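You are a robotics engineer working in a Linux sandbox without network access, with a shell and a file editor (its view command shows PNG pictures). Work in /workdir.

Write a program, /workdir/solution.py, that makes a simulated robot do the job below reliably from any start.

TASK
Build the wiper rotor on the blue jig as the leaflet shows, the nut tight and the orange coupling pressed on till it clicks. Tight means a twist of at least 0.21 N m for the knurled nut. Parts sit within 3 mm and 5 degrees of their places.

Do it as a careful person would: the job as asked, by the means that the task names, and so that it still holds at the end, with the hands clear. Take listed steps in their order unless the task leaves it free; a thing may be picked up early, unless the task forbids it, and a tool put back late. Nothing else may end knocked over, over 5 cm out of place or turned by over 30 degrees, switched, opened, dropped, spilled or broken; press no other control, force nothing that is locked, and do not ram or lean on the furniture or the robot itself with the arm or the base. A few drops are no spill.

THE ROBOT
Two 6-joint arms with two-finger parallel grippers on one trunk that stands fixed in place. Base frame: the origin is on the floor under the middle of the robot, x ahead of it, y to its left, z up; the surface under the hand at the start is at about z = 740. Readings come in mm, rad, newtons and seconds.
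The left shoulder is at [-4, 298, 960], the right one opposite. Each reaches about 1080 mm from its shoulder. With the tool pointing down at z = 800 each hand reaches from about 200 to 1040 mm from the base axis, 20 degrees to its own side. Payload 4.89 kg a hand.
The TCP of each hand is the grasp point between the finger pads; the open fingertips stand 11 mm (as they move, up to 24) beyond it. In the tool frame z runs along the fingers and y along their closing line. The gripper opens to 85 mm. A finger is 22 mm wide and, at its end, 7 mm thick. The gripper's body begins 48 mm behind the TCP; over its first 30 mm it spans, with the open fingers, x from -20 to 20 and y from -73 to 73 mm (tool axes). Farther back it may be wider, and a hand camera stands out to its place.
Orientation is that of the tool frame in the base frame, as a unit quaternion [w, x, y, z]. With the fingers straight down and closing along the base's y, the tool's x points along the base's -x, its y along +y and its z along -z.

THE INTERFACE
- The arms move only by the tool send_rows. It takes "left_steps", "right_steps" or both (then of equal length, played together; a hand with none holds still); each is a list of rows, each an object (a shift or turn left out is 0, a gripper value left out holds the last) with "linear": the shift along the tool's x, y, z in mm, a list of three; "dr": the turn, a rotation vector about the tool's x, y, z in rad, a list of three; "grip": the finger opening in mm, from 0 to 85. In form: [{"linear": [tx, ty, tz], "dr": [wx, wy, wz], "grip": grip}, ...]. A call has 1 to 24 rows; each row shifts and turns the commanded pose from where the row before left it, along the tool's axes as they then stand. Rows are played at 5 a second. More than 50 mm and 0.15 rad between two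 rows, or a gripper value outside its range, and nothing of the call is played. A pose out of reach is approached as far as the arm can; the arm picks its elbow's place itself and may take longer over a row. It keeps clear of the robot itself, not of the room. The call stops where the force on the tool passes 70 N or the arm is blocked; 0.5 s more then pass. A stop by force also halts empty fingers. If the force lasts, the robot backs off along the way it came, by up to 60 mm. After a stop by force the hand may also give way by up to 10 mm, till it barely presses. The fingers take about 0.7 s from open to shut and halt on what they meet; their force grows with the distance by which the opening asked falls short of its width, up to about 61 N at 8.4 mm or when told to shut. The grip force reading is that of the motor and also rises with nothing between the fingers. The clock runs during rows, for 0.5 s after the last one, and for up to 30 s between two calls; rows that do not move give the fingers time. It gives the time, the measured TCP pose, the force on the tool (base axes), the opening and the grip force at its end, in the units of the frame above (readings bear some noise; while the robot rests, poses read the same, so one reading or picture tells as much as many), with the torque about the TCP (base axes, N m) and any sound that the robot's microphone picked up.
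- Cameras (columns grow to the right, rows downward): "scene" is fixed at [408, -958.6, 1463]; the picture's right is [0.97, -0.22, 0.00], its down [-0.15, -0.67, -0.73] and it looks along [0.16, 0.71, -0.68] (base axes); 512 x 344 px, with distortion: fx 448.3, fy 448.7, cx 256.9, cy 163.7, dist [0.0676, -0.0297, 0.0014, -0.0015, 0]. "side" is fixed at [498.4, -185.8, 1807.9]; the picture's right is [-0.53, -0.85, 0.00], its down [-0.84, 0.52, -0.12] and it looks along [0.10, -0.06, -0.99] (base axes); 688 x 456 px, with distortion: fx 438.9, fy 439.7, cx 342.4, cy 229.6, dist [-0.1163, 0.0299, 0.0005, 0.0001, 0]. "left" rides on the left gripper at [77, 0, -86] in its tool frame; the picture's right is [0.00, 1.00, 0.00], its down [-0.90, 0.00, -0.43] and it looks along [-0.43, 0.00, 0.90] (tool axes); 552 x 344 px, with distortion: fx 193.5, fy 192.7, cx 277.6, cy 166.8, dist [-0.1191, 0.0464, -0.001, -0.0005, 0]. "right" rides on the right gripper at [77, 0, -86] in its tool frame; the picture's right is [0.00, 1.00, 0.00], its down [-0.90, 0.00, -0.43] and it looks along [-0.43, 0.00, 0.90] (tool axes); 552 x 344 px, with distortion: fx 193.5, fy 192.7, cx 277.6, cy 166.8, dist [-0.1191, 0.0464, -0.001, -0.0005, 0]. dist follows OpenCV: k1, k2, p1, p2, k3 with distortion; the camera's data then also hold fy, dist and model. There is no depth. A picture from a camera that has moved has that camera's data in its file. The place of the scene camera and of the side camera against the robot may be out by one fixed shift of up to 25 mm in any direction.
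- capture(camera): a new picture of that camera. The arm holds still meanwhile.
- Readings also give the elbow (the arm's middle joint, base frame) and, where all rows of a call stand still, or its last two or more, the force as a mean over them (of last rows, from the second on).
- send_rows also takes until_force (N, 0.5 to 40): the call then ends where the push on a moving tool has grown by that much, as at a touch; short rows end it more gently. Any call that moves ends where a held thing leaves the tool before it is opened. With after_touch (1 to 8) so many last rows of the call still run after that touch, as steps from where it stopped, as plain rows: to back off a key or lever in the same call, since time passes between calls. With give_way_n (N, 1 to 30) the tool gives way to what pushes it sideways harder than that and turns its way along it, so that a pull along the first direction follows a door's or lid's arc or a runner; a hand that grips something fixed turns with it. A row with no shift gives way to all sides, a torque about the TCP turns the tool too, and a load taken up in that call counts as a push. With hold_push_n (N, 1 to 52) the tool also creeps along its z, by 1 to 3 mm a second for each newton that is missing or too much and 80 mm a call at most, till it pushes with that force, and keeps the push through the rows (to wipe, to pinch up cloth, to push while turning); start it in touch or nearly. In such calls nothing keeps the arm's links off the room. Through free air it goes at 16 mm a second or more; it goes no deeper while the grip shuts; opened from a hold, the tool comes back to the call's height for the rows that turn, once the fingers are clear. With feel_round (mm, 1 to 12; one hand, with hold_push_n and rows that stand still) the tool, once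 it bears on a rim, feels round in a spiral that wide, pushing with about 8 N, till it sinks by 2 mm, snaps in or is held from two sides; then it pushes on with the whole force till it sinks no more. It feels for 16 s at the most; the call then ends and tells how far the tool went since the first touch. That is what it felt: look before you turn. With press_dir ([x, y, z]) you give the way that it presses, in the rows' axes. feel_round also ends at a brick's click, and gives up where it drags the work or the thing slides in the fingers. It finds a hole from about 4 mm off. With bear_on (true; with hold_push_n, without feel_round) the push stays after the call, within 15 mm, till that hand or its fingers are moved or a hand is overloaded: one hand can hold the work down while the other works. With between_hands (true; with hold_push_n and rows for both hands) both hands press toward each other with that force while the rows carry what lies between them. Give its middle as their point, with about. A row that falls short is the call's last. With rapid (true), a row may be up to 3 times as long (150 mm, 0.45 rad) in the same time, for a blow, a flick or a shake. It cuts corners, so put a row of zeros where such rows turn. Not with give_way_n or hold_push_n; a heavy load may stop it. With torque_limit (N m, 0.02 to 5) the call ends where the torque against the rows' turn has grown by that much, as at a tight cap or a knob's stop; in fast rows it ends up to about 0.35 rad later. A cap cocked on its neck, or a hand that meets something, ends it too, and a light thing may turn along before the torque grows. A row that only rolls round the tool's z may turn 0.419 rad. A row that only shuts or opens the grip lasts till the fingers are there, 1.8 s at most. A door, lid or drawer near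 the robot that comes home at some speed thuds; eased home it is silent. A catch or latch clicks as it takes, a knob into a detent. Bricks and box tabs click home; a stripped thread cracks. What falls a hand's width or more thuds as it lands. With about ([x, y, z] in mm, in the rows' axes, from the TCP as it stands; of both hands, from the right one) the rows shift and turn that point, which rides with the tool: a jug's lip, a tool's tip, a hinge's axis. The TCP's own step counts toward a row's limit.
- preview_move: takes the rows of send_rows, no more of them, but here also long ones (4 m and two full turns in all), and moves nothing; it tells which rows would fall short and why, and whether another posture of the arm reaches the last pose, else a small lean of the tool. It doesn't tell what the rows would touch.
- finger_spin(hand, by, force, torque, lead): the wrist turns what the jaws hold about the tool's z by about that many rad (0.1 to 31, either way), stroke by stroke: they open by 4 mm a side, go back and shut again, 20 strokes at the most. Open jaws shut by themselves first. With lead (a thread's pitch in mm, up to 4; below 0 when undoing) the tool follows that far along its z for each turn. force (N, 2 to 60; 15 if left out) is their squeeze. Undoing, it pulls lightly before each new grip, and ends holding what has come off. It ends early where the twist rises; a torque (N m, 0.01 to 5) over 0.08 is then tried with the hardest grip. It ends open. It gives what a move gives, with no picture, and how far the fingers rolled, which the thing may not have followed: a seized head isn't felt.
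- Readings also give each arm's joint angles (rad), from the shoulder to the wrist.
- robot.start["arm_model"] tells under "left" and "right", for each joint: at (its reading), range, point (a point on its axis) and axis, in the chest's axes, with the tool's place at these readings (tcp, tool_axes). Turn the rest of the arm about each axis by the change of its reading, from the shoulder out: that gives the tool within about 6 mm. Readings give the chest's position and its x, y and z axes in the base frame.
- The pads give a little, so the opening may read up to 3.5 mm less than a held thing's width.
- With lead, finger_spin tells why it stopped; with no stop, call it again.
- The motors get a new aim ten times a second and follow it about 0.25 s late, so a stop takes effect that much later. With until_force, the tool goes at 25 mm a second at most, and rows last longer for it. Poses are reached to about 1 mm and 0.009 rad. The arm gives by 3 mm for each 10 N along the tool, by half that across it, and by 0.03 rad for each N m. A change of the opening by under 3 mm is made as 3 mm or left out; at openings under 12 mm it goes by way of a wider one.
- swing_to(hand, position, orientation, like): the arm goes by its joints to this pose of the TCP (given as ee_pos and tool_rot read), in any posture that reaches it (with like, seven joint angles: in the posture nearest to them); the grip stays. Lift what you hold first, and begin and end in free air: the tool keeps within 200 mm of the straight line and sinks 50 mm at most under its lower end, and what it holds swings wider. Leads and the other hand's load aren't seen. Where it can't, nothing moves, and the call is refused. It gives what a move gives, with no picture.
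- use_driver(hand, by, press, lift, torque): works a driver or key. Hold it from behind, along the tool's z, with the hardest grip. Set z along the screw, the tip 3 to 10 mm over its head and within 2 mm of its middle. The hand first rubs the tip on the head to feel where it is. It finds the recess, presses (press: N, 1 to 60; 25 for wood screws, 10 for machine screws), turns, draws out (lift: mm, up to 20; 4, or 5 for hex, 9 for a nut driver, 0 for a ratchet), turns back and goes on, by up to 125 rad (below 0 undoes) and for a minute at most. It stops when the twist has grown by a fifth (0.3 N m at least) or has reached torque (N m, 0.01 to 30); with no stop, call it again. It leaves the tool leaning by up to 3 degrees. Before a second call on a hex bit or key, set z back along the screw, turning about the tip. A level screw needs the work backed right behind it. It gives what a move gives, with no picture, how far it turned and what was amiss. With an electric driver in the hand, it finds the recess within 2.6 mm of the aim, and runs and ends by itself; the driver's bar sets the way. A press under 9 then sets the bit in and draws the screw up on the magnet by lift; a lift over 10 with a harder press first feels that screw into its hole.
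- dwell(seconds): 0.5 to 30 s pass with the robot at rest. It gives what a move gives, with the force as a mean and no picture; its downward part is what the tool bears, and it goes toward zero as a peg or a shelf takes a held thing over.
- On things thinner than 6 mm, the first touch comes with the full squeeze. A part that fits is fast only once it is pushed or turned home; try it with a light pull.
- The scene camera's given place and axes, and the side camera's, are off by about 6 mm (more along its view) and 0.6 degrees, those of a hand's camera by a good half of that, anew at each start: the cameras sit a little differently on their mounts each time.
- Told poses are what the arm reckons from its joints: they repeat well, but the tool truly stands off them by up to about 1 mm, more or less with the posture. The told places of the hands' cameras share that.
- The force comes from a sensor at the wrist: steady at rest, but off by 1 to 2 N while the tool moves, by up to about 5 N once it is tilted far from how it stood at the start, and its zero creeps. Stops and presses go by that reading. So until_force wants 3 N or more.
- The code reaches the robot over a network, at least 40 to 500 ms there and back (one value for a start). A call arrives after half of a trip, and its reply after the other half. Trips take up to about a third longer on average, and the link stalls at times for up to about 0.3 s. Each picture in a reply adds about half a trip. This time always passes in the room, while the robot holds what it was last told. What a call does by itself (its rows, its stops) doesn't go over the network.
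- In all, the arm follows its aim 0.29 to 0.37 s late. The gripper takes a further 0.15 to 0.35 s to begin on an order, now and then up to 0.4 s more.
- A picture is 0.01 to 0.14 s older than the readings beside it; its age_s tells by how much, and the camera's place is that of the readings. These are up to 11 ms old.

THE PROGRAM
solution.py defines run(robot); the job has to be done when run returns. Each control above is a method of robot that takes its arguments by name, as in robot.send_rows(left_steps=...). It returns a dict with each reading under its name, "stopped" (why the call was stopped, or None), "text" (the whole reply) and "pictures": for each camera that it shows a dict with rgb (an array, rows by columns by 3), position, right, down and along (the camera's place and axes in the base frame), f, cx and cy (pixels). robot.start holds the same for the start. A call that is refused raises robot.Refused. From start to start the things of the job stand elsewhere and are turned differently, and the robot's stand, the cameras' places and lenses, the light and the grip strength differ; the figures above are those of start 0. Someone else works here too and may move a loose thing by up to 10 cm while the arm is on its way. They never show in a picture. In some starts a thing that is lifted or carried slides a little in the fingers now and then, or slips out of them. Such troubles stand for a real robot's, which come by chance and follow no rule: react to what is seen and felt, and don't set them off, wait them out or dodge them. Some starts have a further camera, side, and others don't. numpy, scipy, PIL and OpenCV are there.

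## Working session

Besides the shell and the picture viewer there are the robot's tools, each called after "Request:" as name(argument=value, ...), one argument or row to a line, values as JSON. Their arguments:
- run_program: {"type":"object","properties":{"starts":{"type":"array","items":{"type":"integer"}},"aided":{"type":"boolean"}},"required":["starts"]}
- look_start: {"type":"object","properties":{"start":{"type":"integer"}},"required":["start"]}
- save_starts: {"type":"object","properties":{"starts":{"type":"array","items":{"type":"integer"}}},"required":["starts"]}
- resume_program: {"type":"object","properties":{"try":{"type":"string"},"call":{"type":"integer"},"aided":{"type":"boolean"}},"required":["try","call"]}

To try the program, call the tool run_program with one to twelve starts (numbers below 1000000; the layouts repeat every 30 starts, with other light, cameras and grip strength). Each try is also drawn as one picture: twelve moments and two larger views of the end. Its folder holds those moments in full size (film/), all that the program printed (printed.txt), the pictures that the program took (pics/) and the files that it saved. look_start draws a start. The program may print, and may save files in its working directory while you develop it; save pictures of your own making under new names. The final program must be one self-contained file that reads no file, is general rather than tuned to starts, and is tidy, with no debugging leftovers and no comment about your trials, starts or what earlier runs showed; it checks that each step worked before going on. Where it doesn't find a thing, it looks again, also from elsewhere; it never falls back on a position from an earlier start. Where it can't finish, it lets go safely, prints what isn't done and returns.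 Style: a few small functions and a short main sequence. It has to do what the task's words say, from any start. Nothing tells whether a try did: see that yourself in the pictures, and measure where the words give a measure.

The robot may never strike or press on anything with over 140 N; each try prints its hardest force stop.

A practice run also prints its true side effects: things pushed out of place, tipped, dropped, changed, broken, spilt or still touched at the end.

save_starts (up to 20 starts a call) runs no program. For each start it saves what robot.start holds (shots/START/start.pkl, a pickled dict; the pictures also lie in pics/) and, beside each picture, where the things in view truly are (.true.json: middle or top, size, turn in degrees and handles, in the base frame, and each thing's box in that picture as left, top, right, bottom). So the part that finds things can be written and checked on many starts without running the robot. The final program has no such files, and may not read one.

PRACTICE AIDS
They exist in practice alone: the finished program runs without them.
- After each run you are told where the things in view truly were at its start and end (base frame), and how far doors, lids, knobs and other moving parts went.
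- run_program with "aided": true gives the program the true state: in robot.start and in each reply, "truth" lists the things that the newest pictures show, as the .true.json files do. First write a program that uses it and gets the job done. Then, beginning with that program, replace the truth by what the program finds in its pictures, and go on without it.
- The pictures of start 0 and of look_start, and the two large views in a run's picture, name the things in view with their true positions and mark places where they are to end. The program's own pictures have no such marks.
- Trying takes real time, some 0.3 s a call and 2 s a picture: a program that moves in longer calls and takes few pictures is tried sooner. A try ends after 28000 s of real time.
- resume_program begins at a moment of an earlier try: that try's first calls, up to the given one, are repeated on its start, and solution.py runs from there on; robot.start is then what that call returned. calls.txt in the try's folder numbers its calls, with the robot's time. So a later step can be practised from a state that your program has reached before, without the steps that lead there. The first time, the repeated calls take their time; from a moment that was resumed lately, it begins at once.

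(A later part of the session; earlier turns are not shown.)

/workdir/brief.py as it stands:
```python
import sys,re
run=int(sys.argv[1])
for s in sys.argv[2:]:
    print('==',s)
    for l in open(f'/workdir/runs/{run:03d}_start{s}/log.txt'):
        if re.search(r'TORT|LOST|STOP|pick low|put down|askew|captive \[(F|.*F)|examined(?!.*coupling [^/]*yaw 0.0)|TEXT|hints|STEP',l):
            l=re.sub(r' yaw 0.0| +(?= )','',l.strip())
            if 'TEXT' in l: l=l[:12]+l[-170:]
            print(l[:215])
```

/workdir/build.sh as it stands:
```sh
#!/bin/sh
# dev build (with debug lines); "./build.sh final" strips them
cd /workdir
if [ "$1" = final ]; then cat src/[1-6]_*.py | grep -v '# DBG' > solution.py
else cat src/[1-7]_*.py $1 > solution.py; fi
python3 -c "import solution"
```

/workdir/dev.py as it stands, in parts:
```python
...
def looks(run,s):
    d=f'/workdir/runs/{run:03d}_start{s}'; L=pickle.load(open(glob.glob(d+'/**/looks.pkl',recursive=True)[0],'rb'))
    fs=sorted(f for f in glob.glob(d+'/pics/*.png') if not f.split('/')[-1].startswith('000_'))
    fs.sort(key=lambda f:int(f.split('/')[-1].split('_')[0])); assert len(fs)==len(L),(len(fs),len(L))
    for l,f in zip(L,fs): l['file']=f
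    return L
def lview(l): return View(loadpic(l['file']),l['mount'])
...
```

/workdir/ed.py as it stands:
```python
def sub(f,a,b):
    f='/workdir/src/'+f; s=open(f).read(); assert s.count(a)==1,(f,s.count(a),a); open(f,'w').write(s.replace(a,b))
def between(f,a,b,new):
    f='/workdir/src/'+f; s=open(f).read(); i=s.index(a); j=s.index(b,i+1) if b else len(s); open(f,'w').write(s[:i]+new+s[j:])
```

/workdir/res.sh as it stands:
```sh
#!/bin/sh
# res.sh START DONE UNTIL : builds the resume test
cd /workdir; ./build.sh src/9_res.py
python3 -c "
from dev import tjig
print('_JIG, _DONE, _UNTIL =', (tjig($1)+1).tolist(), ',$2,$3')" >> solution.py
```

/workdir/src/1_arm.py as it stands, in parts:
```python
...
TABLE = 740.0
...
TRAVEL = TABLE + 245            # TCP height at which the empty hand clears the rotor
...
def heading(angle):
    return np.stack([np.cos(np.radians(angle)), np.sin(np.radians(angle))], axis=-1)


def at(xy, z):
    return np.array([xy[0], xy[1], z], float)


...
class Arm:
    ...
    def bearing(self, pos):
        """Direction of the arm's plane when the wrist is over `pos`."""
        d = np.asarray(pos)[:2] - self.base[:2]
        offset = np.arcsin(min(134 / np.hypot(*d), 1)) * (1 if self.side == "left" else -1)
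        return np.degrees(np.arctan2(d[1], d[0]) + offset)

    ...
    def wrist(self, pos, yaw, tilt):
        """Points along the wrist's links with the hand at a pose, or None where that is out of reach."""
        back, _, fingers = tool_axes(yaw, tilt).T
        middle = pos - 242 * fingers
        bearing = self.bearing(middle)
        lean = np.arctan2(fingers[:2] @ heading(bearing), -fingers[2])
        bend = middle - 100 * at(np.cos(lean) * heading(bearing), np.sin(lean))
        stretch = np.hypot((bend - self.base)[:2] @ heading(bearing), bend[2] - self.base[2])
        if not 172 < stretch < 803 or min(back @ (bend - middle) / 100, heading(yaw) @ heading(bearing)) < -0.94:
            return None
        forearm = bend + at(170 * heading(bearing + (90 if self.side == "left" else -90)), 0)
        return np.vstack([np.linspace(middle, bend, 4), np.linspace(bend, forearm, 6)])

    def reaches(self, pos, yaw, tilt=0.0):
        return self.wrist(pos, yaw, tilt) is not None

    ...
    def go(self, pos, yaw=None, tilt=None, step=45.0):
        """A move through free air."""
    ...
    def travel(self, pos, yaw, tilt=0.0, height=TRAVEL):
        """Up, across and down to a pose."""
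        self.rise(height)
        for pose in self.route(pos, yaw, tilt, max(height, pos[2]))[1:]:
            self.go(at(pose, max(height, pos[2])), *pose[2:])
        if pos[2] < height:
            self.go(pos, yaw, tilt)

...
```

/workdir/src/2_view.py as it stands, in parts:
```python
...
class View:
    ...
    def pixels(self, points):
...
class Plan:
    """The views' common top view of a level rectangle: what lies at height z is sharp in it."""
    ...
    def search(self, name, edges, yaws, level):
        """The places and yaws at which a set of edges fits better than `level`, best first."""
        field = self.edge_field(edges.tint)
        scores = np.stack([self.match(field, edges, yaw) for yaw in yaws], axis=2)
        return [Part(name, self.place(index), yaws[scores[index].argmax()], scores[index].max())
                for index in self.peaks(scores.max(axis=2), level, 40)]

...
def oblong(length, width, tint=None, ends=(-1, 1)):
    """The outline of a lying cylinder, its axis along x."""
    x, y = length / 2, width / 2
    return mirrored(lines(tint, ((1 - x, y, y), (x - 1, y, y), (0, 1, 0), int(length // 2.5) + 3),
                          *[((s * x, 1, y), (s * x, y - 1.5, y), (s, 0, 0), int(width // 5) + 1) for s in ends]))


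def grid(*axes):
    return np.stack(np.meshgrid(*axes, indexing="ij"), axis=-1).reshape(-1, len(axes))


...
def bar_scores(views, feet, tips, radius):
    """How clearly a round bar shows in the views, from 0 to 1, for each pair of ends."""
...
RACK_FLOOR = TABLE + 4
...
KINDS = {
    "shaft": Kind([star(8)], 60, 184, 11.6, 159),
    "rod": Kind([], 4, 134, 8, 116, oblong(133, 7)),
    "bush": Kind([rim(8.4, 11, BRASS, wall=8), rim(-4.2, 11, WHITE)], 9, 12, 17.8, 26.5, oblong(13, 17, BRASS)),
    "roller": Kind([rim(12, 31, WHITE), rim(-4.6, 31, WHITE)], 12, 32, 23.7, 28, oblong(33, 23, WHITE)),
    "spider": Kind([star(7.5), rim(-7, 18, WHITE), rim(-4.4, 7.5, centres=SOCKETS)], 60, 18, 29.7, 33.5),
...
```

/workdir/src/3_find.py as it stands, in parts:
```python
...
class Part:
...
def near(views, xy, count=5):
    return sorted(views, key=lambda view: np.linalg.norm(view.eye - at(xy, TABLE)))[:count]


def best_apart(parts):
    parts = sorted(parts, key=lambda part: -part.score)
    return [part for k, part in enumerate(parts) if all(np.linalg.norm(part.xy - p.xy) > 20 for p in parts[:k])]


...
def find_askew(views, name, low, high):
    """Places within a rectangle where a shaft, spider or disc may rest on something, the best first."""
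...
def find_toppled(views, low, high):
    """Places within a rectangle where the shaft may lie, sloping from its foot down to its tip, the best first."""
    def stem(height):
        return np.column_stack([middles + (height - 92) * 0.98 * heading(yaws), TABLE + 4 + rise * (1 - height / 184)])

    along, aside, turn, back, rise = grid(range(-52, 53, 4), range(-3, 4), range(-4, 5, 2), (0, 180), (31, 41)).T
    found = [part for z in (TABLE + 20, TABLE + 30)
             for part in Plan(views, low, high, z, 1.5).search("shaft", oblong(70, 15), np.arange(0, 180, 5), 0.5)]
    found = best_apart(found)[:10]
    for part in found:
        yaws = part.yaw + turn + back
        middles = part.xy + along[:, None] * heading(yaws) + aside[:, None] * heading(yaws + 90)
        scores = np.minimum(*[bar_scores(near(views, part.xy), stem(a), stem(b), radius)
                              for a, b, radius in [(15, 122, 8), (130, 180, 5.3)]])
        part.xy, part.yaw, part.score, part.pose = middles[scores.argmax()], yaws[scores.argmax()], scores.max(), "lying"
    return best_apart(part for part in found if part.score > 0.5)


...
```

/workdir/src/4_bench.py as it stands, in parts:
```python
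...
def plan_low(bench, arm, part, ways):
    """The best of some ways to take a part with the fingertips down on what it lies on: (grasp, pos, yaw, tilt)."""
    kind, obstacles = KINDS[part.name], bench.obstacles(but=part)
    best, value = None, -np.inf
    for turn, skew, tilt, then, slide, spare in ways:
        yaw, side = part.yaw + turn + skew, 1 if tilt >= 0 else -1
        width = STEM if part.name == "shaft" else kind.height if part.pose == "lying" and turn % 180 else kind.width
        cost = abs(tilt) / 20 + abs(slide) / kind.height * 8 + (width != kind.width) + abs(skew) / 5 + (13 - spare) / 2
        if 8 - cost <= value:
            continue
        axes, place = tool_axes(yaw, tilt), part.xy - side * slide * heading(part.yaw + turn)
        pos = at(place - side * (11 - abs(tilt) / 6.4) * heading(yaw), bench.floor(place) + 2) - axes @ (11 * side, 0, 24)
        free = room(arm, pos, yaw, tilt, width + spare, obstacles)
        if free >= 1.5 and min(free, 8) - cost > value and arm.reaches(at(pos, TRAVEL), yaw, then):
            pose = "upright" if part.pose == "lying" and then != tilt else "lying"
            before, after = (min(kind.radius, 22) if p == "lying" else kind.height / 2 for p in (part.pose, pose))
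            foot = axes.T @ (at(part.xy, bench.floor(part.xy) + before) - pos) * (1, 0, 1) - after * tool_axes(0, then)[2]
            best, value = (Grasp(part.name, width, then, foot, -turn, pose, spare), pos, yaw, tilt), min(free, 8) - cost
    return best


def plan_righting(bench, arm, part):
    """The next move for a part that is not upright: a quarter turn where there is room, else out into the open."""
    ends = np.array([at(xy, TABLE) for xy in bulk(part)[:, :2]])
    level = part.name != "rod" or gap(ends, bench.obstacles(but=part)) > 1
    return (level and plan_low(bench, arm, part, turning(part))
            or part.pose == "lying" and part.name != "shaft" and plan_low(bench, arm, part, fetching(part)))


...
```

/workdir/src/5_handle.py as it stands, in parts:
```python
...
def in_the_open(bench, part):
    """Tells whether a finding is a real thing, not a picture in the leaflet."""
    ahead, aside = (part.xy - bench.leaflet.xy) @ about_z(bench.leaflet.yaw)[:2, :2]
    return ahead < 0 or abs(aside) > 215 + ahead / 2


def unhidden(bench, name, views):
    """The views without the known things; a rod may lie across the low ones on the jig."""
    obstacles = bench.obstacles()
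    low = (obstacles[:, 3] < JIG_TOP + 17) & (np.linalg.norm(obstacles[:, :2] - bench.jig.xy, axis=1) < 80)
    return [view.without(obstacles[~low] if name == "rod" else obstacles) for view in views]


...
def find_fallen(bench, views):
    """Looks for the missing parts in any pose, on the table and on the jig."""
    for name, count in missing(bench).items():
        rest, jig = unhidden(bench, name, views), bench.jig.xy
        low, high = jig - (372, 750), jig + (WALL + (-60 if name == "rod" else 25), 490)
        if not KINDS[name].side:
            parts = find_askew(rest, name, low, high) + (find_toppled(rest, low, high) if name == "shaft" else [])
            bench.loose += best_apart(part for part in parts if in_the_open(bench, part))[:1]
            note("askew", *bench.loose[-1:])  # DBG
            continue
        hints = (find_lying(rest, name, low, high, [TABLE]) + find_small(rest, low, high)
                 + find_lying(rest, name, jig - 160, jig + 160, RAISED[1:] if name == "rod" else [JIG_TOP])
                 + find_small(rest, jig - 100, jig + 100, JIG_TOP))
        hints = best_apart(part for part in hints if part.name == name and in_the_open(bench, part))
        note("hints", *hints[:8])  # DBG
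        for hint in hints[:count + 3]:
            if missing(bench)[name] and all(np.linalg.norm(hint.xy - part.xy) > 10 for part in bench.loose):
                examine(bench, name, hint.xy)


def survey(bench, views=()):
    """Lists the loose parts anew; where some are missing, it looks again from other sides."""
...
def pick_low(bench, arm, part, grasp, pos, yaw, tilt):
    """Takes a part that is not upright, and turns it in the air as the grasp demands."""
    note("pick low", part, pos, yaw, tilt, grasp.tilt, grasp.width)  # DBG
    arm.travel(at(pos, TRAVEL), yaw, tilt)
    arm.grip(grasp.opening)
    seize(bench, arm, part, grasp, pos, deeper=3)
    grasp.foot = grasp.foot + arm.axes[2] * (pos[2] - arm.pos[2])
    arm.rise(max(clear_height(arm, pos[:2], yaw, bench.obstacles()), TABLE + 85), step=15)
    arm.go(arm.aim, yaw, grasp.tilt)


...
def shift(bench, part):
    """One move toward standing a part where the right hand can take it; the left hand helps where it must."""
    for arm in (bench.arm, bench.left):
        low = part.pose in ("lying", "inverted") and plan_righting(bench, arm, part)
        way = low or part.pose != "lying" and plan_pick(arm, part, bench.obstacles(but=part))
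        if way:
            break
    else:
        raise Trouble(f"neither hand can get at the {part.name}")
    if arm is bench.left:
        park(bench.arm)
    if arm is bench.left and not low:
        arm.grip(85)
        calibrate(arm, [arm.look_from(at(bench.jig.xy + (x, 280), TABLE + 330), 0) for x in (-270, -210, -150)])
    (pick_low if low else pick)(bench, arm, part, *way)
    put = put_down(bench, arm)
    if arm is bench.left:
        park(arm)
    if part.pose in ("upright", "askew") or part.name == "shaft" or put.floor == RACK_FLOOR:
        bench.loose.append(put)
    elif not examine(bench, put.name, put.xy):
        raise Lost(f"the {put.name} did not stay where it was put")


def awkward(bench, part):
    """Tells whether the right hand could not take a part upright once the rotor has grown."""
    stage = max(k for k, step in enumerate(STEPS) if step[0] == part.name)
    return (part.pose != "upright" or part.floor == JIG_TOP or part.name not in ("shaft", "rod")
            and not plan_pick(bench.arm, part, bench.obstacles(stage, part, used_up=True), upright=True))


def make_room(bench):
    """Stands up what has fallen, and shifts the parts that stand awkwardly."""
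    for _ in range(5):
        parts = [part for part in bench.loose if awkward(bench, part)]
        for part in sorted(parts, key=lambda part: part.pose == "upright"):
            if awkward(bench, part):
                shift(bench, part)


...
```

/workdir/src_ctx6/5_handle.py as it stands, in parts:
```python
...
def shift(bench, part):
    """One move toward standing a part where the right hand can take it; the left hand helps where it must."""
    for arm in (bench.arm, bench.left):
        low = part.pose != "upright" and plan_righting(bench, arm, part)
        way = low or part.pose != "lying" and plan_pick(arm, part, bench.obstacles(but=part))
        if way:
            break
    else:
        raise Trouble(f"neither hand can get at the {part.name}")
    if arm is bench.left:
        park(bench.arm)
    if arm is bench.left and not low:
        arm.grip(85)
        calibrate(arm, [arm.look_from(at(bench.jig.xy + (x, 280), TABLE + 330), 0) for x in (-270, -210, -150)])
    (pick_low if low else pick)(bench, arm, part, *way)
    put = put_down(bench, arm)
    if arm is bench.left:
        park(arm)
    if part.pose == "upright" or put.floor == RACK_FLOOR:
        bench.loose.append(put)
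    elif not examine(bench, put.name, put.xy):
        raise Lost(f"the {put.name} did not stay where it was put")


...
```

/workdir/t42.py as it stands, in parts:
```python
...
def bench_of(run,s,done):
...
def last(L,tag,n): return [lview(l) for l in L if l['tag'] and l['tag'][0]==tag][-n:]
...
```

View /workdir/v/a.png

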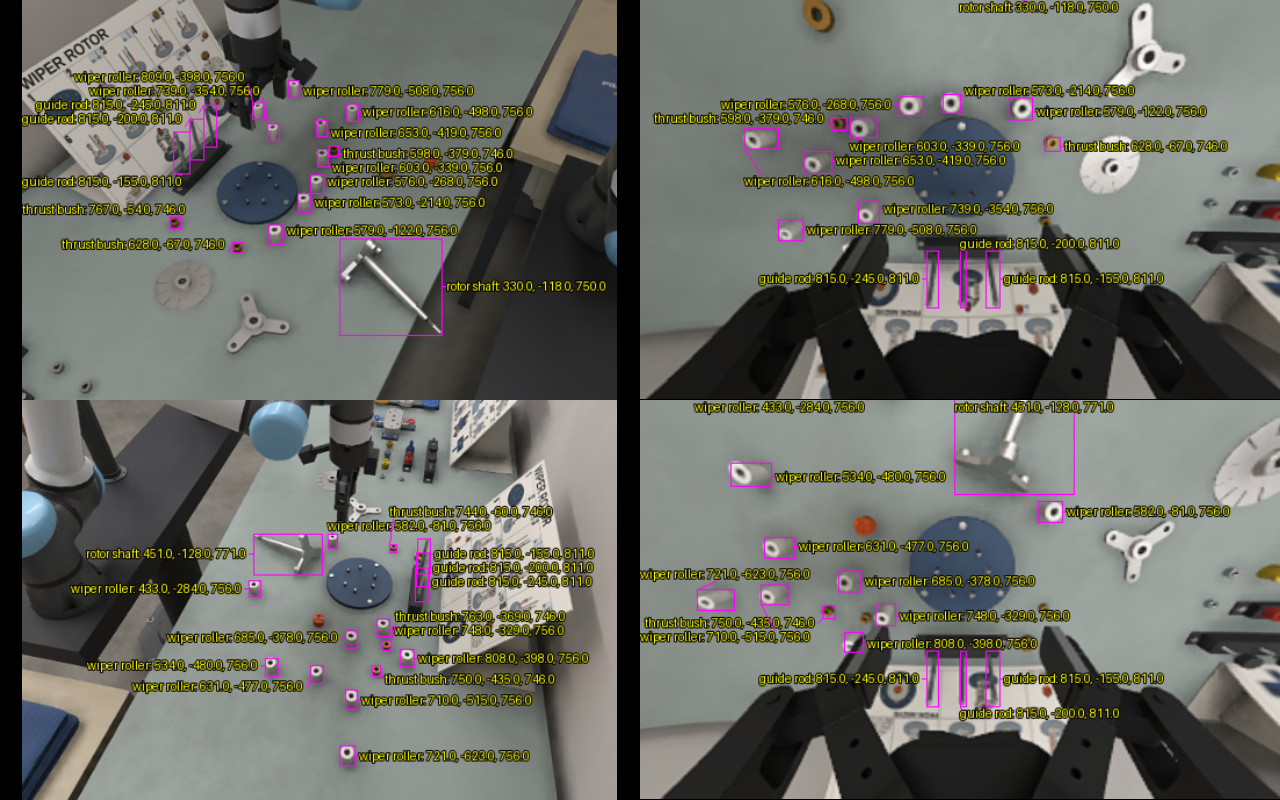

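```bash
cd /workdir && cat > t50.py <<'E'
from t42 import *
for run,s in ((31,133),(31,130),(31,134),(30,137),(26,122),(26,145)):
    L=looks(run,s); b=bench_of(run,s,0); b.loose=[p for p in b.loose if p.name!='shaft']; print(s,'jig',b.jig.xy)
    sv=[l for l in L if l['tag'] and l['tag'][0]=='survey']
    sets=[('survey',[lview(l) for l in (sv[:14] if s==137 else sv[-14:])]),('round',last(L,'round',6))]
    for tag,V in sets:
        if not V: continue
        V=unhidden(b,'shaft',V); low,high=b.jig.xy-(372,750),b.jig.xy+(453,490)
        found = [part for z in (TABLE + 20, TABLE + 30) for part in Plan(V, low, high, z, 1.5).search("shaft", oblong(70, 15), np.arange(0, 180, 5), 0.35)]
        found=best_apart(found)
        print('  ',tag,'cands',[(p.xy.round().tolist(),int(p.yaw),round(float(p.score),2)) for p in found[:14]])
        print('  ',tag,[(p.xy.round().tolist(),int(p.yaw),round(float(p.score),2)) for p in find_toppled(V,low,high)])
E
python3 t50.py
```

```text
133 jig [ 674.8 -198.8]
   survey cands [([310.0, -674.0], 90, 0.71), ([456.0, -128.0], 155, 0.52), ([739.0, -206.0], 90, 0.45), ([309.0, 32.0], 90, 0.43), ([309.0, 100.0], 90, 0.37), ([1071.0, 202.0], 90, 0.36), ([1056.0, -452.0], 100, 0.36), ([1060.0, 259.0], 90, 0.36), ([315.0, -611.0], 90, 0.36), ([1059.0, 164.0], 90, 0.35), ([664.0, -269.0], 0, 0.35), ([673.0, -118.0], 0, 0.35)]
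   survey []
   round cands [([448.0, -128.0], 165, 0.53), ([310.0, -85.0], 85, 0.45), ([312.0, -182.0], 90, 0.37), ([754.0, -190.0], 95, 0.37)]
   round []
130 jig [ 674.7 -201.3]
   survey cands [([310.0, -674.0], 90, 0.69), ([742.0, -213.0], 85, 0.47), ([1071.0, 196.0], 90, 0.4), ([309.0, 100.0], 90, 0.39), ([1060.0, 136.0], 90, 0.38), ([343.0, -146.0], 160, 0.38), ([1071.0, 255.0], 90, 0.37), ([316.0, -300.0], 90, 0.37), ([310.0, 27.0], 90, 0.37), ([666.0, -284.0], 175, 0.36), ([327.0, -242.0], 90, 0.35), ([1057.0, -596.0], 90, 0.35)]
   survey []
   round cands [([309.0, -84.0], 90, 0.45), ([439.0, -149.0], 70, 0.43), ([312.0, -185.0], 90, 0.39), ([753.0, -222.0], 75, 0.38)]
   round []
134 jig [ 575.4 -249.9]
   survey cands [([211.0, 13.0], 90, 0.69), ([211.0, -715.0], 90, 0.69), ([214.0, 122.0], 90, 0.61), ([430.0, -361.0], 120, 0.59), ([211.0, -242.0], 90, 0.58), ([211.0, -473.0], 90, 0.56), ([212.0, -181.0], 90, 0.55), ([212.0, -344.0], 90, 0.54), ([643.0, -268.0], 90, 0.46), ([959.0, 98.0], 90, 0.42), ([215.0, -32.0], 90, 0.37), ([217.0, -145.0], 90, 0.37), ([578.0, -164.0], 175, 0.36), ([968.0, -775.0], 90, 0.36)]
   survey [([442.0, -386.0], 296, 0.6), ([208.0, 86.0], 266, 0.55), ([207.0, -7.0], 266, 0.5)]
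   round cands [([212.0, -124.0], 90, 0.66), ([214.0, -193.0], 90, 0.61), ([215.0, -370.0], 90, 0.6), ([215.0, -235.0], 90, 0.57), ([437.0, -368.0], 120, 0.57), ([446.0, -395.0], 120, 0.53), ([655.0, -244.0], 95, 0.4)]
   round [([443.0, -388.0], 296, 0.58), ([209.0, -165.0], 94, 0.51)]
137 jig [ 625.5 -200.8]
   survey cands [([262.0, -628.0], 90, 0.69), ([262.0, -670.0], 90, 0.68), ([454.0, -175.0], 15, 0.54), ([694.0, -223.0], 90, 0.46), ([429.0, -180.0], 15, 0.45), ([627.0, -286.0], 0, 0.43), ([1010.0, 150.0], 90, 0.36), ([1017.0, -438.0], 90, 0.36), ([261.0, 101.0], 90, 0.36), ([1023.0, 95.0], 90, 0.36), ([1023.0, 257.0], 90, 0.35)]
   survey [([435.0, -180.0], 193, 0.55)]
122 jig [ 726.2 -249.5]
   survey cands [([362.0, -718.0], 90, 0.73), ([792.0, -260.0], 90, 0.43), ([731.0, -334.0], 0, 0.39), ([627.0, -191.0], 30, 0.39), ([626.0, -144.0], 110, 0.39), ([360.0, 73.0], 90, 0.37), ([1112.0, 134.0], 90, 0.36), ([375.0, -600.0], 90, 0.35), ([701.0, -311.0], 145, 0.35), ([362.0, -4.0], 90, 0.35)]
   survey []
   round cands [([617.0, -158.0], 150, 0.46), ([633.0, -144.0], 130, 0.46), ([360.0, -143.0], 90, 0.42)]
   round []
145 jig [ 725.3 -299.2]
   survey cands [([361.0, -775.0], 90, 0.68), ([718.0, -331.0], 45, 0.46), ([794.0, -311.0], 80, 0.39), ([709.0, -281.0], 125, 0.39), ([697.0, -241.0], 25, 0.38), ([785.0, -331.0], 55, 0.38), ([365.0, -695.0], 90, 0.38), ([1109.0, 49.0], 90, 0.38), ([362.0, 25.0], 90, 0.37), ([1121.0, 5.0], 90, 0.37), ([665.0, -281.0], 90, 0.37), ([368.0, -376.0], 90, 0.37), ([712.0, -382.0], 175, 0.35)]
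   survey []
   round cands [([364.0, -172.0], 90, 0.43), ([682.0, -250.0], 50, 0.38), ([673.0, -338.0], 130, 0.36), ([364.0, -241.0], 90, 0.35)]
   round []
```

```bash
cd /workdir && cat > t51.py <<'E'
from t42 import *
def score(views,part,rises=(31,41)):
    def stem(height):
        return np.column_stack([middles + (height - 92) * 0.98 * heading(yaws), TABLE + 4 + rise * (1 - height / 184)])
    along, aside, turn, back, rise = grid(range(-52, 53, 4), range(-4, 5), range(-8, 9, 2), (0, 180), rises).T
    yaws = part.yaw + turn + back
    middles = part.xy + along[:, None] * heading(yaws) + aside[:, None] * heading(yaws + 90)
    S=[bar_scores(near(views, part.xy), stem(a), stem(b), radius) for a, b, radius in [(15, 122, 8), (130, 180, 5.3)]]
    sc=np.minimum(*S); k=sc.argmax()
    print('    ',middles[k].round(),yaws[k],'rise',rise[k],'al',along[k],aside[k],turn[k],[round(float(s[k]),2) for s in S],'best stem',S[0].max().round(2),rise[S[0].argmax()])
    return middles[k],yaws[k]
rows=[]
for run,s,xy,yaw in ((31,133,(456,-128),155),(31,130,(343,-146),160),(31,134,(430,-361),120)):
    L=looks(run,s); b=bench_of(run,s,0); b.loose=[p for p in b.loose if p.name!='shaft']; print(s,'jig',b.jig.xy)
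    sv=[l for l in L if l['tag'] and l['tag'][0]=='survey']
    row=[]
    for tag,V in [('survey',[lview(l) for l in sv[-14:]]),('round',last(L,'round',6))]:
        for v in near(V,np.array(xy),2):
            u,w=v.pixels(at(xy,TABLE+15)); im=np.pad(v.picture['rgb'],((100,100),(100,100),(0,0)))[int(w)+20:int(w)+180,int(u)+20:int(u)+180]
            row.append(cv2.resize(im,(320,320),interpolation=cv2.INTER_CUBIC))
        V=unhidden(b,'shaft',V)
        score(V,Part('shaft',np.array(xy,float),yaw),(21,31,41,51))
    rows.append(np.hstack(row))
cv2.imwrite('v/a.png',np.vstack(rows)[...,::-1])
E
python3 t51.py
```

```text
133 jig [ 674.8 -198.8]
     [ 452. -127.] 159 rise 51 al 4 0 4 [0.5, 0.55] best stem 0.51 51
     [ 448. -125.] 161 rise 51 al 8 0 6 [0.47, 0.5] best stem 0.5 41
130 jig [ 674.7 -201.3]
     [ 308. -126.] 156 rise 51 al 40 -4 -4 [0.47, 0.48] best stem 0.53 51Traceback (most recent call last):
  File "/workdir/t51.py", line 20, in <module>
    row.append(cv2.resize(im,(320,320),interpolation=cv2.INTER_CUBIC))
               ~~~~~~~~~~^^^^^^^^^^^^^^^^^^^^^^^^^^^^^^^^^^^^^^^^^^^^
cv2.error: OpenCV(4.12.0) /io/opencv/modules/imgproc/src/resize.cpp:4208: error: (-215:Assertion failed) !ssize.empty() in function 'resize'
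```

View /workdir/v/a.png

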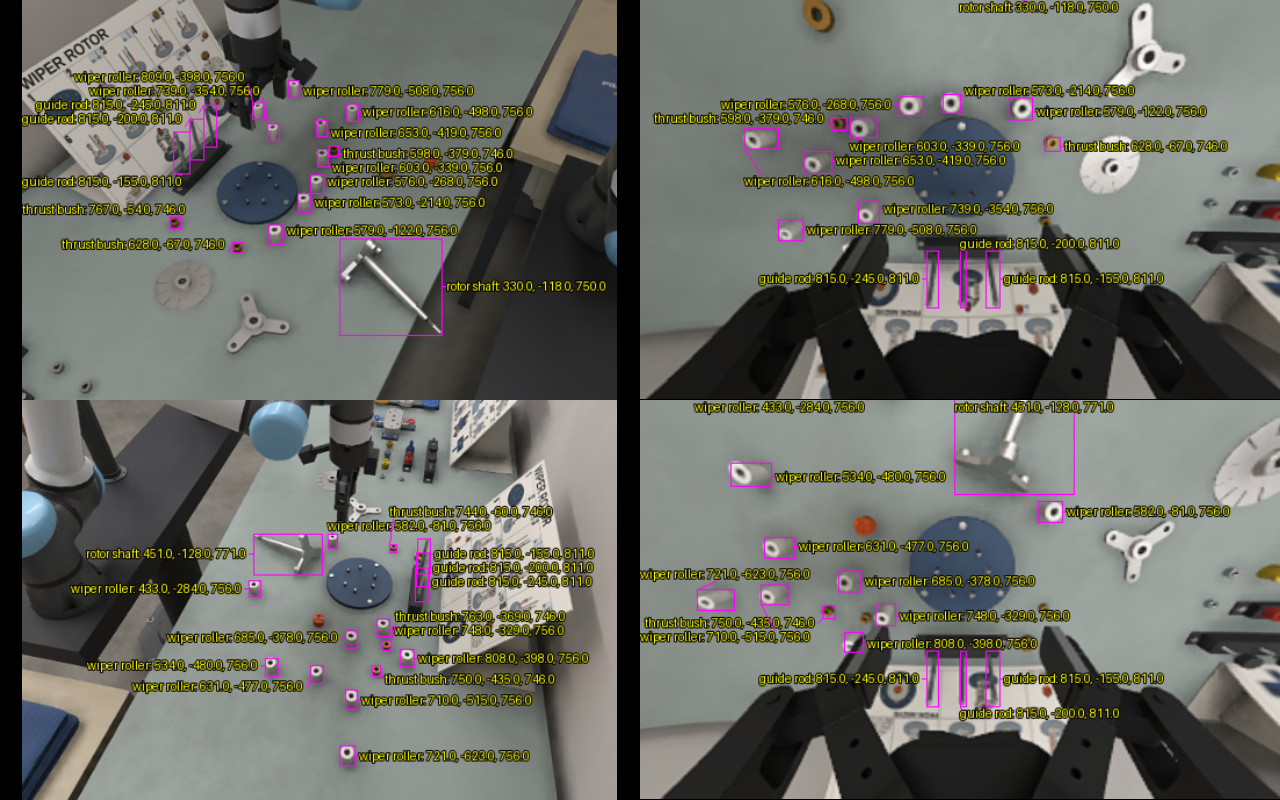

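```bash
cd /workdir && cp -r src src_ctx7 && cat > e60.py <<'E'
from ed import *
sub('src/3_find.py','''grid(range(-52, 53, 4), range(-3, 4), range(-4, 5, 2), (0, 180), (31, 41)).T''','''grid(range(-52, 53, 4), range(-3, 4), range(-6, 7, 2), (0, 180), (31, 41, 51)).T''')
sub('src/3_find.py','''np.arange(0, 180, 5), 0.5)]
    found = best_apart(found)[:10]''','''np.arange(0, 180, 5), 0.36)]
    found = best_apart(part for part in found if part.xy[0] > low[0] + 20)[:10]''')
sub('src/3_find.py','''return best_apart(part for part in found if part.score > 0.5)''','''return best_apart(part for part in found if part.score > 0.44)''')
sub('src/1_arm.py','''        if not 172 < stretch < 803 or min(back @ (bend - middle) / 100, heading(yaw) @ heading(bearing)) < -0.94:
            return None
''','''        wound = min(back @ (bend - middle) / 100, heading(yaw) @ heading(bearing)) < -0.94
        if not 172 < stretch < 803 or wound or abs(fingers[:2] @ heading(bearing + 90)) > 0.85:
            return None
''')
sub('src/4_bench.py','''        if free >= 1.5 and min(free, 8) - cost > value and arm.reaches(at(pos, TRAVEL), yaw, then):
''','''        turns = any(arm.reaches(at(pos, TRAVEL), toward, then) for toward in (yaw, arm.bearing(pos)))
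        if free >= 1.5 and min(free, 8) - cost > value and turns:
''')
sub('src/5_handle.py','''    arm.go(arm.aim, yaw, grasp.tilt)
''','''    if not arm.reaches(at(pos, TRAVEL), yaw, grasp.tilt):
        arm.travel(at(pos, TRAVEL), arm.bearing(pos), tilt)
    arm.go(arm.aim, tilt=grasp.tilt)
''')
sub('src/5_handle.py','''    if part.pose in ("upright", "askew") or part.name == "shaft" or put.floor == RACK_FLOOR:
        bench.loose.append(put)
''','''    if part.pose == "upright" or put.floor == RACK_FLOOR:
        bench.loose.append(put)
    elif not KINDS[put.name].side:
        survey(bench)
''')
sub('src/5_handle.py','''            if awkward(bench, part):
                shift''','''            if part in bench.loose and awkward(bench, part):
                shift''')
E
python3 e60.py && cat > t50.py <<'E'
from t42 import *
for run,s in ((31,133),(31,130),(31,134),(30,137),(26,122),(26,145)):
    L=looks(run,s); b=bench_of(run,s,0); b.loose=[p for p in b.loose if p.name!='shaft']; print(s,'jig',b.jig.xy)
    sv=[l for l in L if l['tag'] and l['tag'][0]=='survey']
    V=unhidden(b,'shaft',[lview(l) for l in (sv[:14] if s==137 else sv[-14:])]); low,high=b.jig.xy-(372,750),b.jig.xy+(453,490)
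    t=time.time(); P=find_toppled(V,low,high)+find_askew(V,'shaft',low,high); P=best_apart(p for p in P if in_the_open(b,p))
    print('  %.0fs'%(time.time()-t),[(p.pose,p.xy.round().tolist(),int(p.yaw),round(float(p.score),2)) for p in P])
    if P and P[0].pose=='lying':
        b.loose.append(P[0])
        for a in (b.arm,b.left):
            w=plan_righting(b,a,P[0]); print('     ',a.side,w and (w[1].round(),w[2],w[3],w[0].tilt,a.reaches(at(w[1],TRAVEL),w[2],w[0].tilt)))
E
python3 t50.py
```

```text
133 jig [ 674.8 -198.8]
   survey cands [([310.0, -674.0], 90, 0.71), ([456.0, -128.0], 155, 0.52), ([739.0, -206.0], 90, 0.45), ([309.0, 32.0], 90, 0.43), ([309.0, 100.0], 90, 0.37), ([1071.0, 202.0], 90, 0.36), ([1056.0, -452.0], 100, 0.36), ([1060.0, 259.0], 90, 0.36), ([315.0, -611.0], 90, 0.36), ([1059.0, 164.0], 90, 0.35), ([664.0, -269.0], 0, 0.35), ([673.0, -118.0], 0, 0.35)]
   survey []
   round cands [([448.0, -128.0], 165, 0.53), ([310.0, -85.0], 85, 0.45), ([312.0, -182.0], 90, 0.37), ([754.0, -190.0], 95, 0.37)]
   round []
130 jig [ 674.7 -201.3]
   survey cands [([310.0, -674.0], 90, 0.69), ([742.0, -213.0], 85, 0.47), ([1071.0, 196.0], 90, 0.4), ([309.0, 100.0], 90, 0.39), ([1060.0, 136.0], 90, 0.38), ([343.0, -146.0], 160, 0.38), ([1071.0, 255.0], 90, 0.37), ([316.0, -300.0], 90, 0.37), ([310.0, 27.0], 90, 0.37), ([666.0, -284.0], 175, 0.36), ([327.0, -242.0], 90, 0.35), ([1057.0, -596.0], 90, 0.35)]
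   survey []
   round cands [([309.0, -84.0], 90, 0.45), ([439.0, -149.0], 70, 0.43), ([312.0, -185.0], 90, 0.39), ([753.0, -222.0], 75, 0.38)]
   round []
134 jig [ 575.4 -249.9]
   survey cands [([211.0, 13.0], 90, 0.69), ([211.0, -715.0], 90, 0.69), ([214.0, 122.0], 90, 0.61), ([430.0, -361.0], 120, 0.59), ([211.0, -242.0], 90, 0.58), ([211.0, -473.0], 90, 0.56), ([212.0, -181.0], 90, 0.55), ([212.0, -344.0], 90, 0.54), ([643.0, -268.0], 90, 0.46), ([959.0, 98.0], 90, 0.42), ([215.0, -32.0], 90, 0.37), ([217.0, -145.0], 90, 0.37), ([578.0, -164.0], 175, 0.36), ([968.0, -775.0], 90, 0.36)]
   survey [([442.0, -386.0], 296, 0.6), ([208.0, 86.0], 266, 0.55), ([207.0, -7.0], 266, 0.5)]
   round cands [([212.0, -124.0], 90, 0.66), ([214.0, -193.0], 90, 0.61), ([215.0, -370.0], 90, 0.6), ([215.0, -235.0], 90, 0.57), ([437.0, -368.0], 120, 0.57), ([446.0, -395.0], 120, 0.53), ([655.0, -244.0], 95, 0.4)]
   round [([443.0, -388.0], 296, 0.58), ([209.0, -165.0], 94, 0.51)]
137 jig [ 625.5 -200.8]
   survey cands [([262.0, -628.0], 90, 0.69), ([262.0, -670.0], 90, 0.68), ([454.0, -175.0], 15, 0.54), ([694.0, -223.0], 90, 0.46), ([429.0, -180.0], 15, 0.45), ([627.0, -286.0], 0, 0.43), ([1010.0, 150.0], 90, 0.36), ([1017.0, -438.0], 90, 0.36), ([261.0, 101.0], 90, 0.36), ([1023.0, 95.0], 90, 0.36), ([1023.0, 257.0], 90, 0.35)]
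   survey [([435.0, -180.0], 193, 0.55)]
122 jig [ 726.2 -249.5]
   survey cands [([362.0, -718.0], 90, 0.73), ([792.0, -260.0], 90, 0.43), ([731.0, -334.0], 0, 0.39), ([627.0, -191.0], 30, 0.39), ([626.0, -144.0], 110, 0.39), ([360.0, 73.0], 90, 0.37), ([1112.0, 134.0], 90, 0.36), ([375.0, -600.0], 90, 0.35), ([701.0, -311.0], 145, 0.35), ([362.0, -4.0], 90, 0.35)]
   survey []
   round cands [([617.0, -158.0], 150, 0.46), ([633.0, -144.0], 130, 0.46), ([360.0, -143.0], 90, 0.42)]
   round []
145 jig [ 725.3 -299.2]
   survey cands [([361.0, -775.0], 90, 0.68), ([718.0, -331.0], 45, 0.46), ([794.0, -311.0], 80, 0.39), ([709.0, -281.0], 125, 0.39), ([697.0, -241.0], 25, 0.38), ([785.0, -331.0], 55, 0.38), ([365.0, -695.0], 90, 0.38), ([1109.0, 49.0], 90, 0.38), ([362.0, 25.0], 90, 0.37), ([1121.0, 5.0], 90, 0.37), ([665.0, -281.0], 90, 0.37), ([368.0, -376.0], 90, 0.37), ([712.0, -382.0], 175, 0.35)]
   survey []
   round cands [([364.0, -172.0], 90, 0.43), ([682.0, -250.0], 50, 0.38), ([673.0, -338.0], 130, 0.36), ([364.0, -241.0], 90, 0.35)]
   round []Traceback (most recent call last):
  File "/workdir/e60.py", line 2, in <module>
    sub('src/3_find.py','''grid(range(-52, 53, 4), range(-3, 4), range(-4, 5, 2), (0, 180), (31, 41)).T''','''grid(range(-52, 53, 4), range(-3, 4), range(-6, 7, 2), (0, 180), (31, 41, 51)).T''')
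    ~~~^^^^^^^^^^^^^^^^^^^^^^^^^^^^^^^^^^^^^^^^^^^^^^^^^^^^^^^^^^^^^^^^^^^^^^^^^^^^^^^^^^^^^^^^^^^^^^^^^^^^^^^^^^^^^^^^^^^^^^^^^^^^^^^^^^^^^^^^^^^^^^^^^^^^^^^^^^^^^^^^^^^^^^^^^^^^^^^^^^^^^^^^^^^
  File "/workdir/ed.py", line 2, in sub
    f='/workdir/src/'+f; s=open(f).read(); assert s.count(a)==1,(f,s.count(a),a); open(f,'w').write(s.replace(a,b))
                           ~~~~^^^
FileNotFoundError: [Errno 2] No such file or directory: '/workdir/src/src/3_find.py'
```

```bash
cd /workdir && sed -i "s#'src/#'#" e60.py && python3 e60.py && cat > t50.py <<'E'
from t42 import *
for run,s in ((31,133),(31,130),(31,134),(30,137),(26,122),(26,145)):
    L=looks(run,s); b=bench_of(run,s,0); b.loose=[p for p in b.loose if p.name!='shaft']; print(s,'jig',b.jig.xy)
    sv=[l for l in L if l['tag'] and l['tag'][0]=='survey']
    V=unhidden(b,'shaft',[lview(l) for l in (sv[:14] if s==137 else sv[-14:])]); low,high=b.jig.xy-(372,750),b.jig.xy+(453,490)
    t=time.time(); P=find_toppled(V,low,high)+find_askew(V,'shaft',low,high); P=best_apart(p for p in P if in_the_open(b,p))
    print('  %.0fs'%(time.time()-t),[(p.pose,p.xy.round().tolist(),int(p.yaw),round(float(p.score),2)) for p in P])
    if P and P[0].pose=='lying':
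        b.loose.append(P[0])
        for a in (b.arm,b.left):
            w=plan_righting(b,a,P[0]); print('     ',a.side,w and (w[1].round(),w[2],w[3],w[0].tilt,a.reaches(at(w[1],TRAVEL),w[2],w[0].tilt)))
E
python3 t50.py
```

```text
133 jig [ 674.8 -198.8]
  20s [('lying', [452.0, -126.0], 159, 0.5), ('lying', [1074.0, 198.0], 276, 0.49)]
      right (array([ 462., -130.,  768.]), np.int64(339), 15, -75, True)
      left False
130 jig [ 674.7 -201.3]
  24s [('lying', [1074.0, 239.0], 276, 0.53), ('lying', [307.0, -130.0], 156, 0.47)]
      right False
      left False
134 jig [ 575.4 -249.9]
  21s [('lying', [442.0, -382.0], 294, 0.62), ('lying', [977.0, -723.0], 84, 0.51)]
      right (array([ 438., -372.,  768.]), np.int64(474), 15, -75, False)
      left False
137 jig [ 625.5 -200.8]
  27s [('lying', [429.0, -182.0], 193, 0.55)]
      right (array([ 440., -179.,  768.]), np.int64(373), 15, -75, True)
      left (array([ 440., -179.,  768.]), np.int64(373), 15, -75, True)
122 jig [ 726.2 -249.5]
  20s [('askew', [615.0, -164.0], 110, 0.63)]
145 jig [ 725.3 -299.2]
  27s [('askew', [737.0, -323.0], 5, 0.67)]
```

```bash
cd /workdir && python3 - <<'E'
from ed import *
sub('5_handle.py','''(-60 if name == "rod" else 25)''','''(-60 if name in ("rod", "shaft") else 25)''')
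E
grep -n TORTURE runs/031_start134/log.txt; ./res.sh 134 0 1
```

```text
11:#59 TORTURE shaft [435.5, -243.7, 956.5]
```

Request:
resume_program(
  try="runs/031_start134",
  call=60,
)

```text
start 134: the program ran to its end; ended at 350 s after 152 calls; force stops 0; side effects: none; picture: runs/032_start134/film.png
truly, at the start (base frame, mm): rotor shaft middle [360.0, -231.0, 832.0], turned 24.0 degrees; guide rod middle [715.0, -205.0, 811.0], turned -90.0 degrees; thrust bush middle [437.0, -354.0, 746.0], turned 115.0 degrees; wiper roller middle [519.0, -496.0, 756.0], turned -68.0 degrees; wiper roller middle [563.0, -357.0, 756.0], turned -48.0 degrees; wiper roller middle [617.0, -526.0, 756.0], turned 66.0 degrees; guide rod middle [715.0, -250.0, 811.0], turned -90.0 degrees; thrust bush middle [610.0, -434.0, 746.0], turned 133.0 degrees; wiper roller middle [489.0, -354.0, 756.0], turned -157.0 degrees; wiper roller middle [383.0, -443.0, 756.0], turned -15.0 degrees; wiper roller middle [461.0, -218.0, 756.0], turned 84.0 degrees; guide rod middle [715.0, -295.0, 811.0], turned -90.0 degrees; thrust bush middle [480.0, -301.0, 746.0], turned 85.0 degrees; wiper roller middle [651.0, -336.0, 756.0], turned 15.0 degrees; wiper roller middle [469.0, -586.0, 756.0], turned 84.0 degrees; wiper roller middle [667.0, -507.0, 756.0], turned 56.0 degrees
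truly, at the end (base frame, mm): rotor shaft middle [568.0, -261.0, 842.0], turned 150.0 degrees; guide rod middle [715.0, -205.0, 811.0], turned -90.0 degrees; thrust bush middle [437.0, -354.0, 746.0], turned 115.0 degrees; wiper roller middle [519.0, -496.0, 756.0], turned -68.0 degrees; wiper roller middle [563.0, -357.0, 756.0], turned -48.0 degrees; wiper roller middle [617.0, -526.0, 756.0], turned 66.0 degrees; guide rod middle [715.0, -250.0, 811.0], turned -90.0 degrees; thrust bush middle [610.0, -434.0, 746.0], turned 133.0 degrees; wiper roller middle [489.0, -354.0, 756.0], turned -157.0 degrees; wiper roller middle [383.0, -443.0, 756.0], turned -15.0 degrees; wiper roller middle [461.0, -218.0, 756.0], turned 84.0 degrees; guide rod middle [715.0, -295.0, 811.0], turned -90.0 degrees; thrust bush middle [480.0, -301.0, 746.0], turned 85.0 degrees; wiper roller middle [651.0, -336.0, 756.0], turned 15.0 degrees; wiper roller middle [469.0, -586.0, 756.0], turned 84.0 degrees; wiper roller middle [667.0, -507.0, 756.0], turned 56.0 degrees
done
```

```bash
cd /workdir && python3 brief.py 32 134
```

```text
== 134
#79 askew shaft/L [ 446.6 -390.7] yaw 294.0 sc 0.60
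#79 pick low shaft/L [ 446.6 -390.7] yaw 294.0 sc 0.60 [446.64, -390.72, 765.44] 294 -52 38 16.0
#87 put down shaft upright [565.38, -649.98] -37.5 64.12
#123 STEP 0 shaft None 298.9
```

```bash
cd /workdir && ./build.sh
```

```text
(no output)
```

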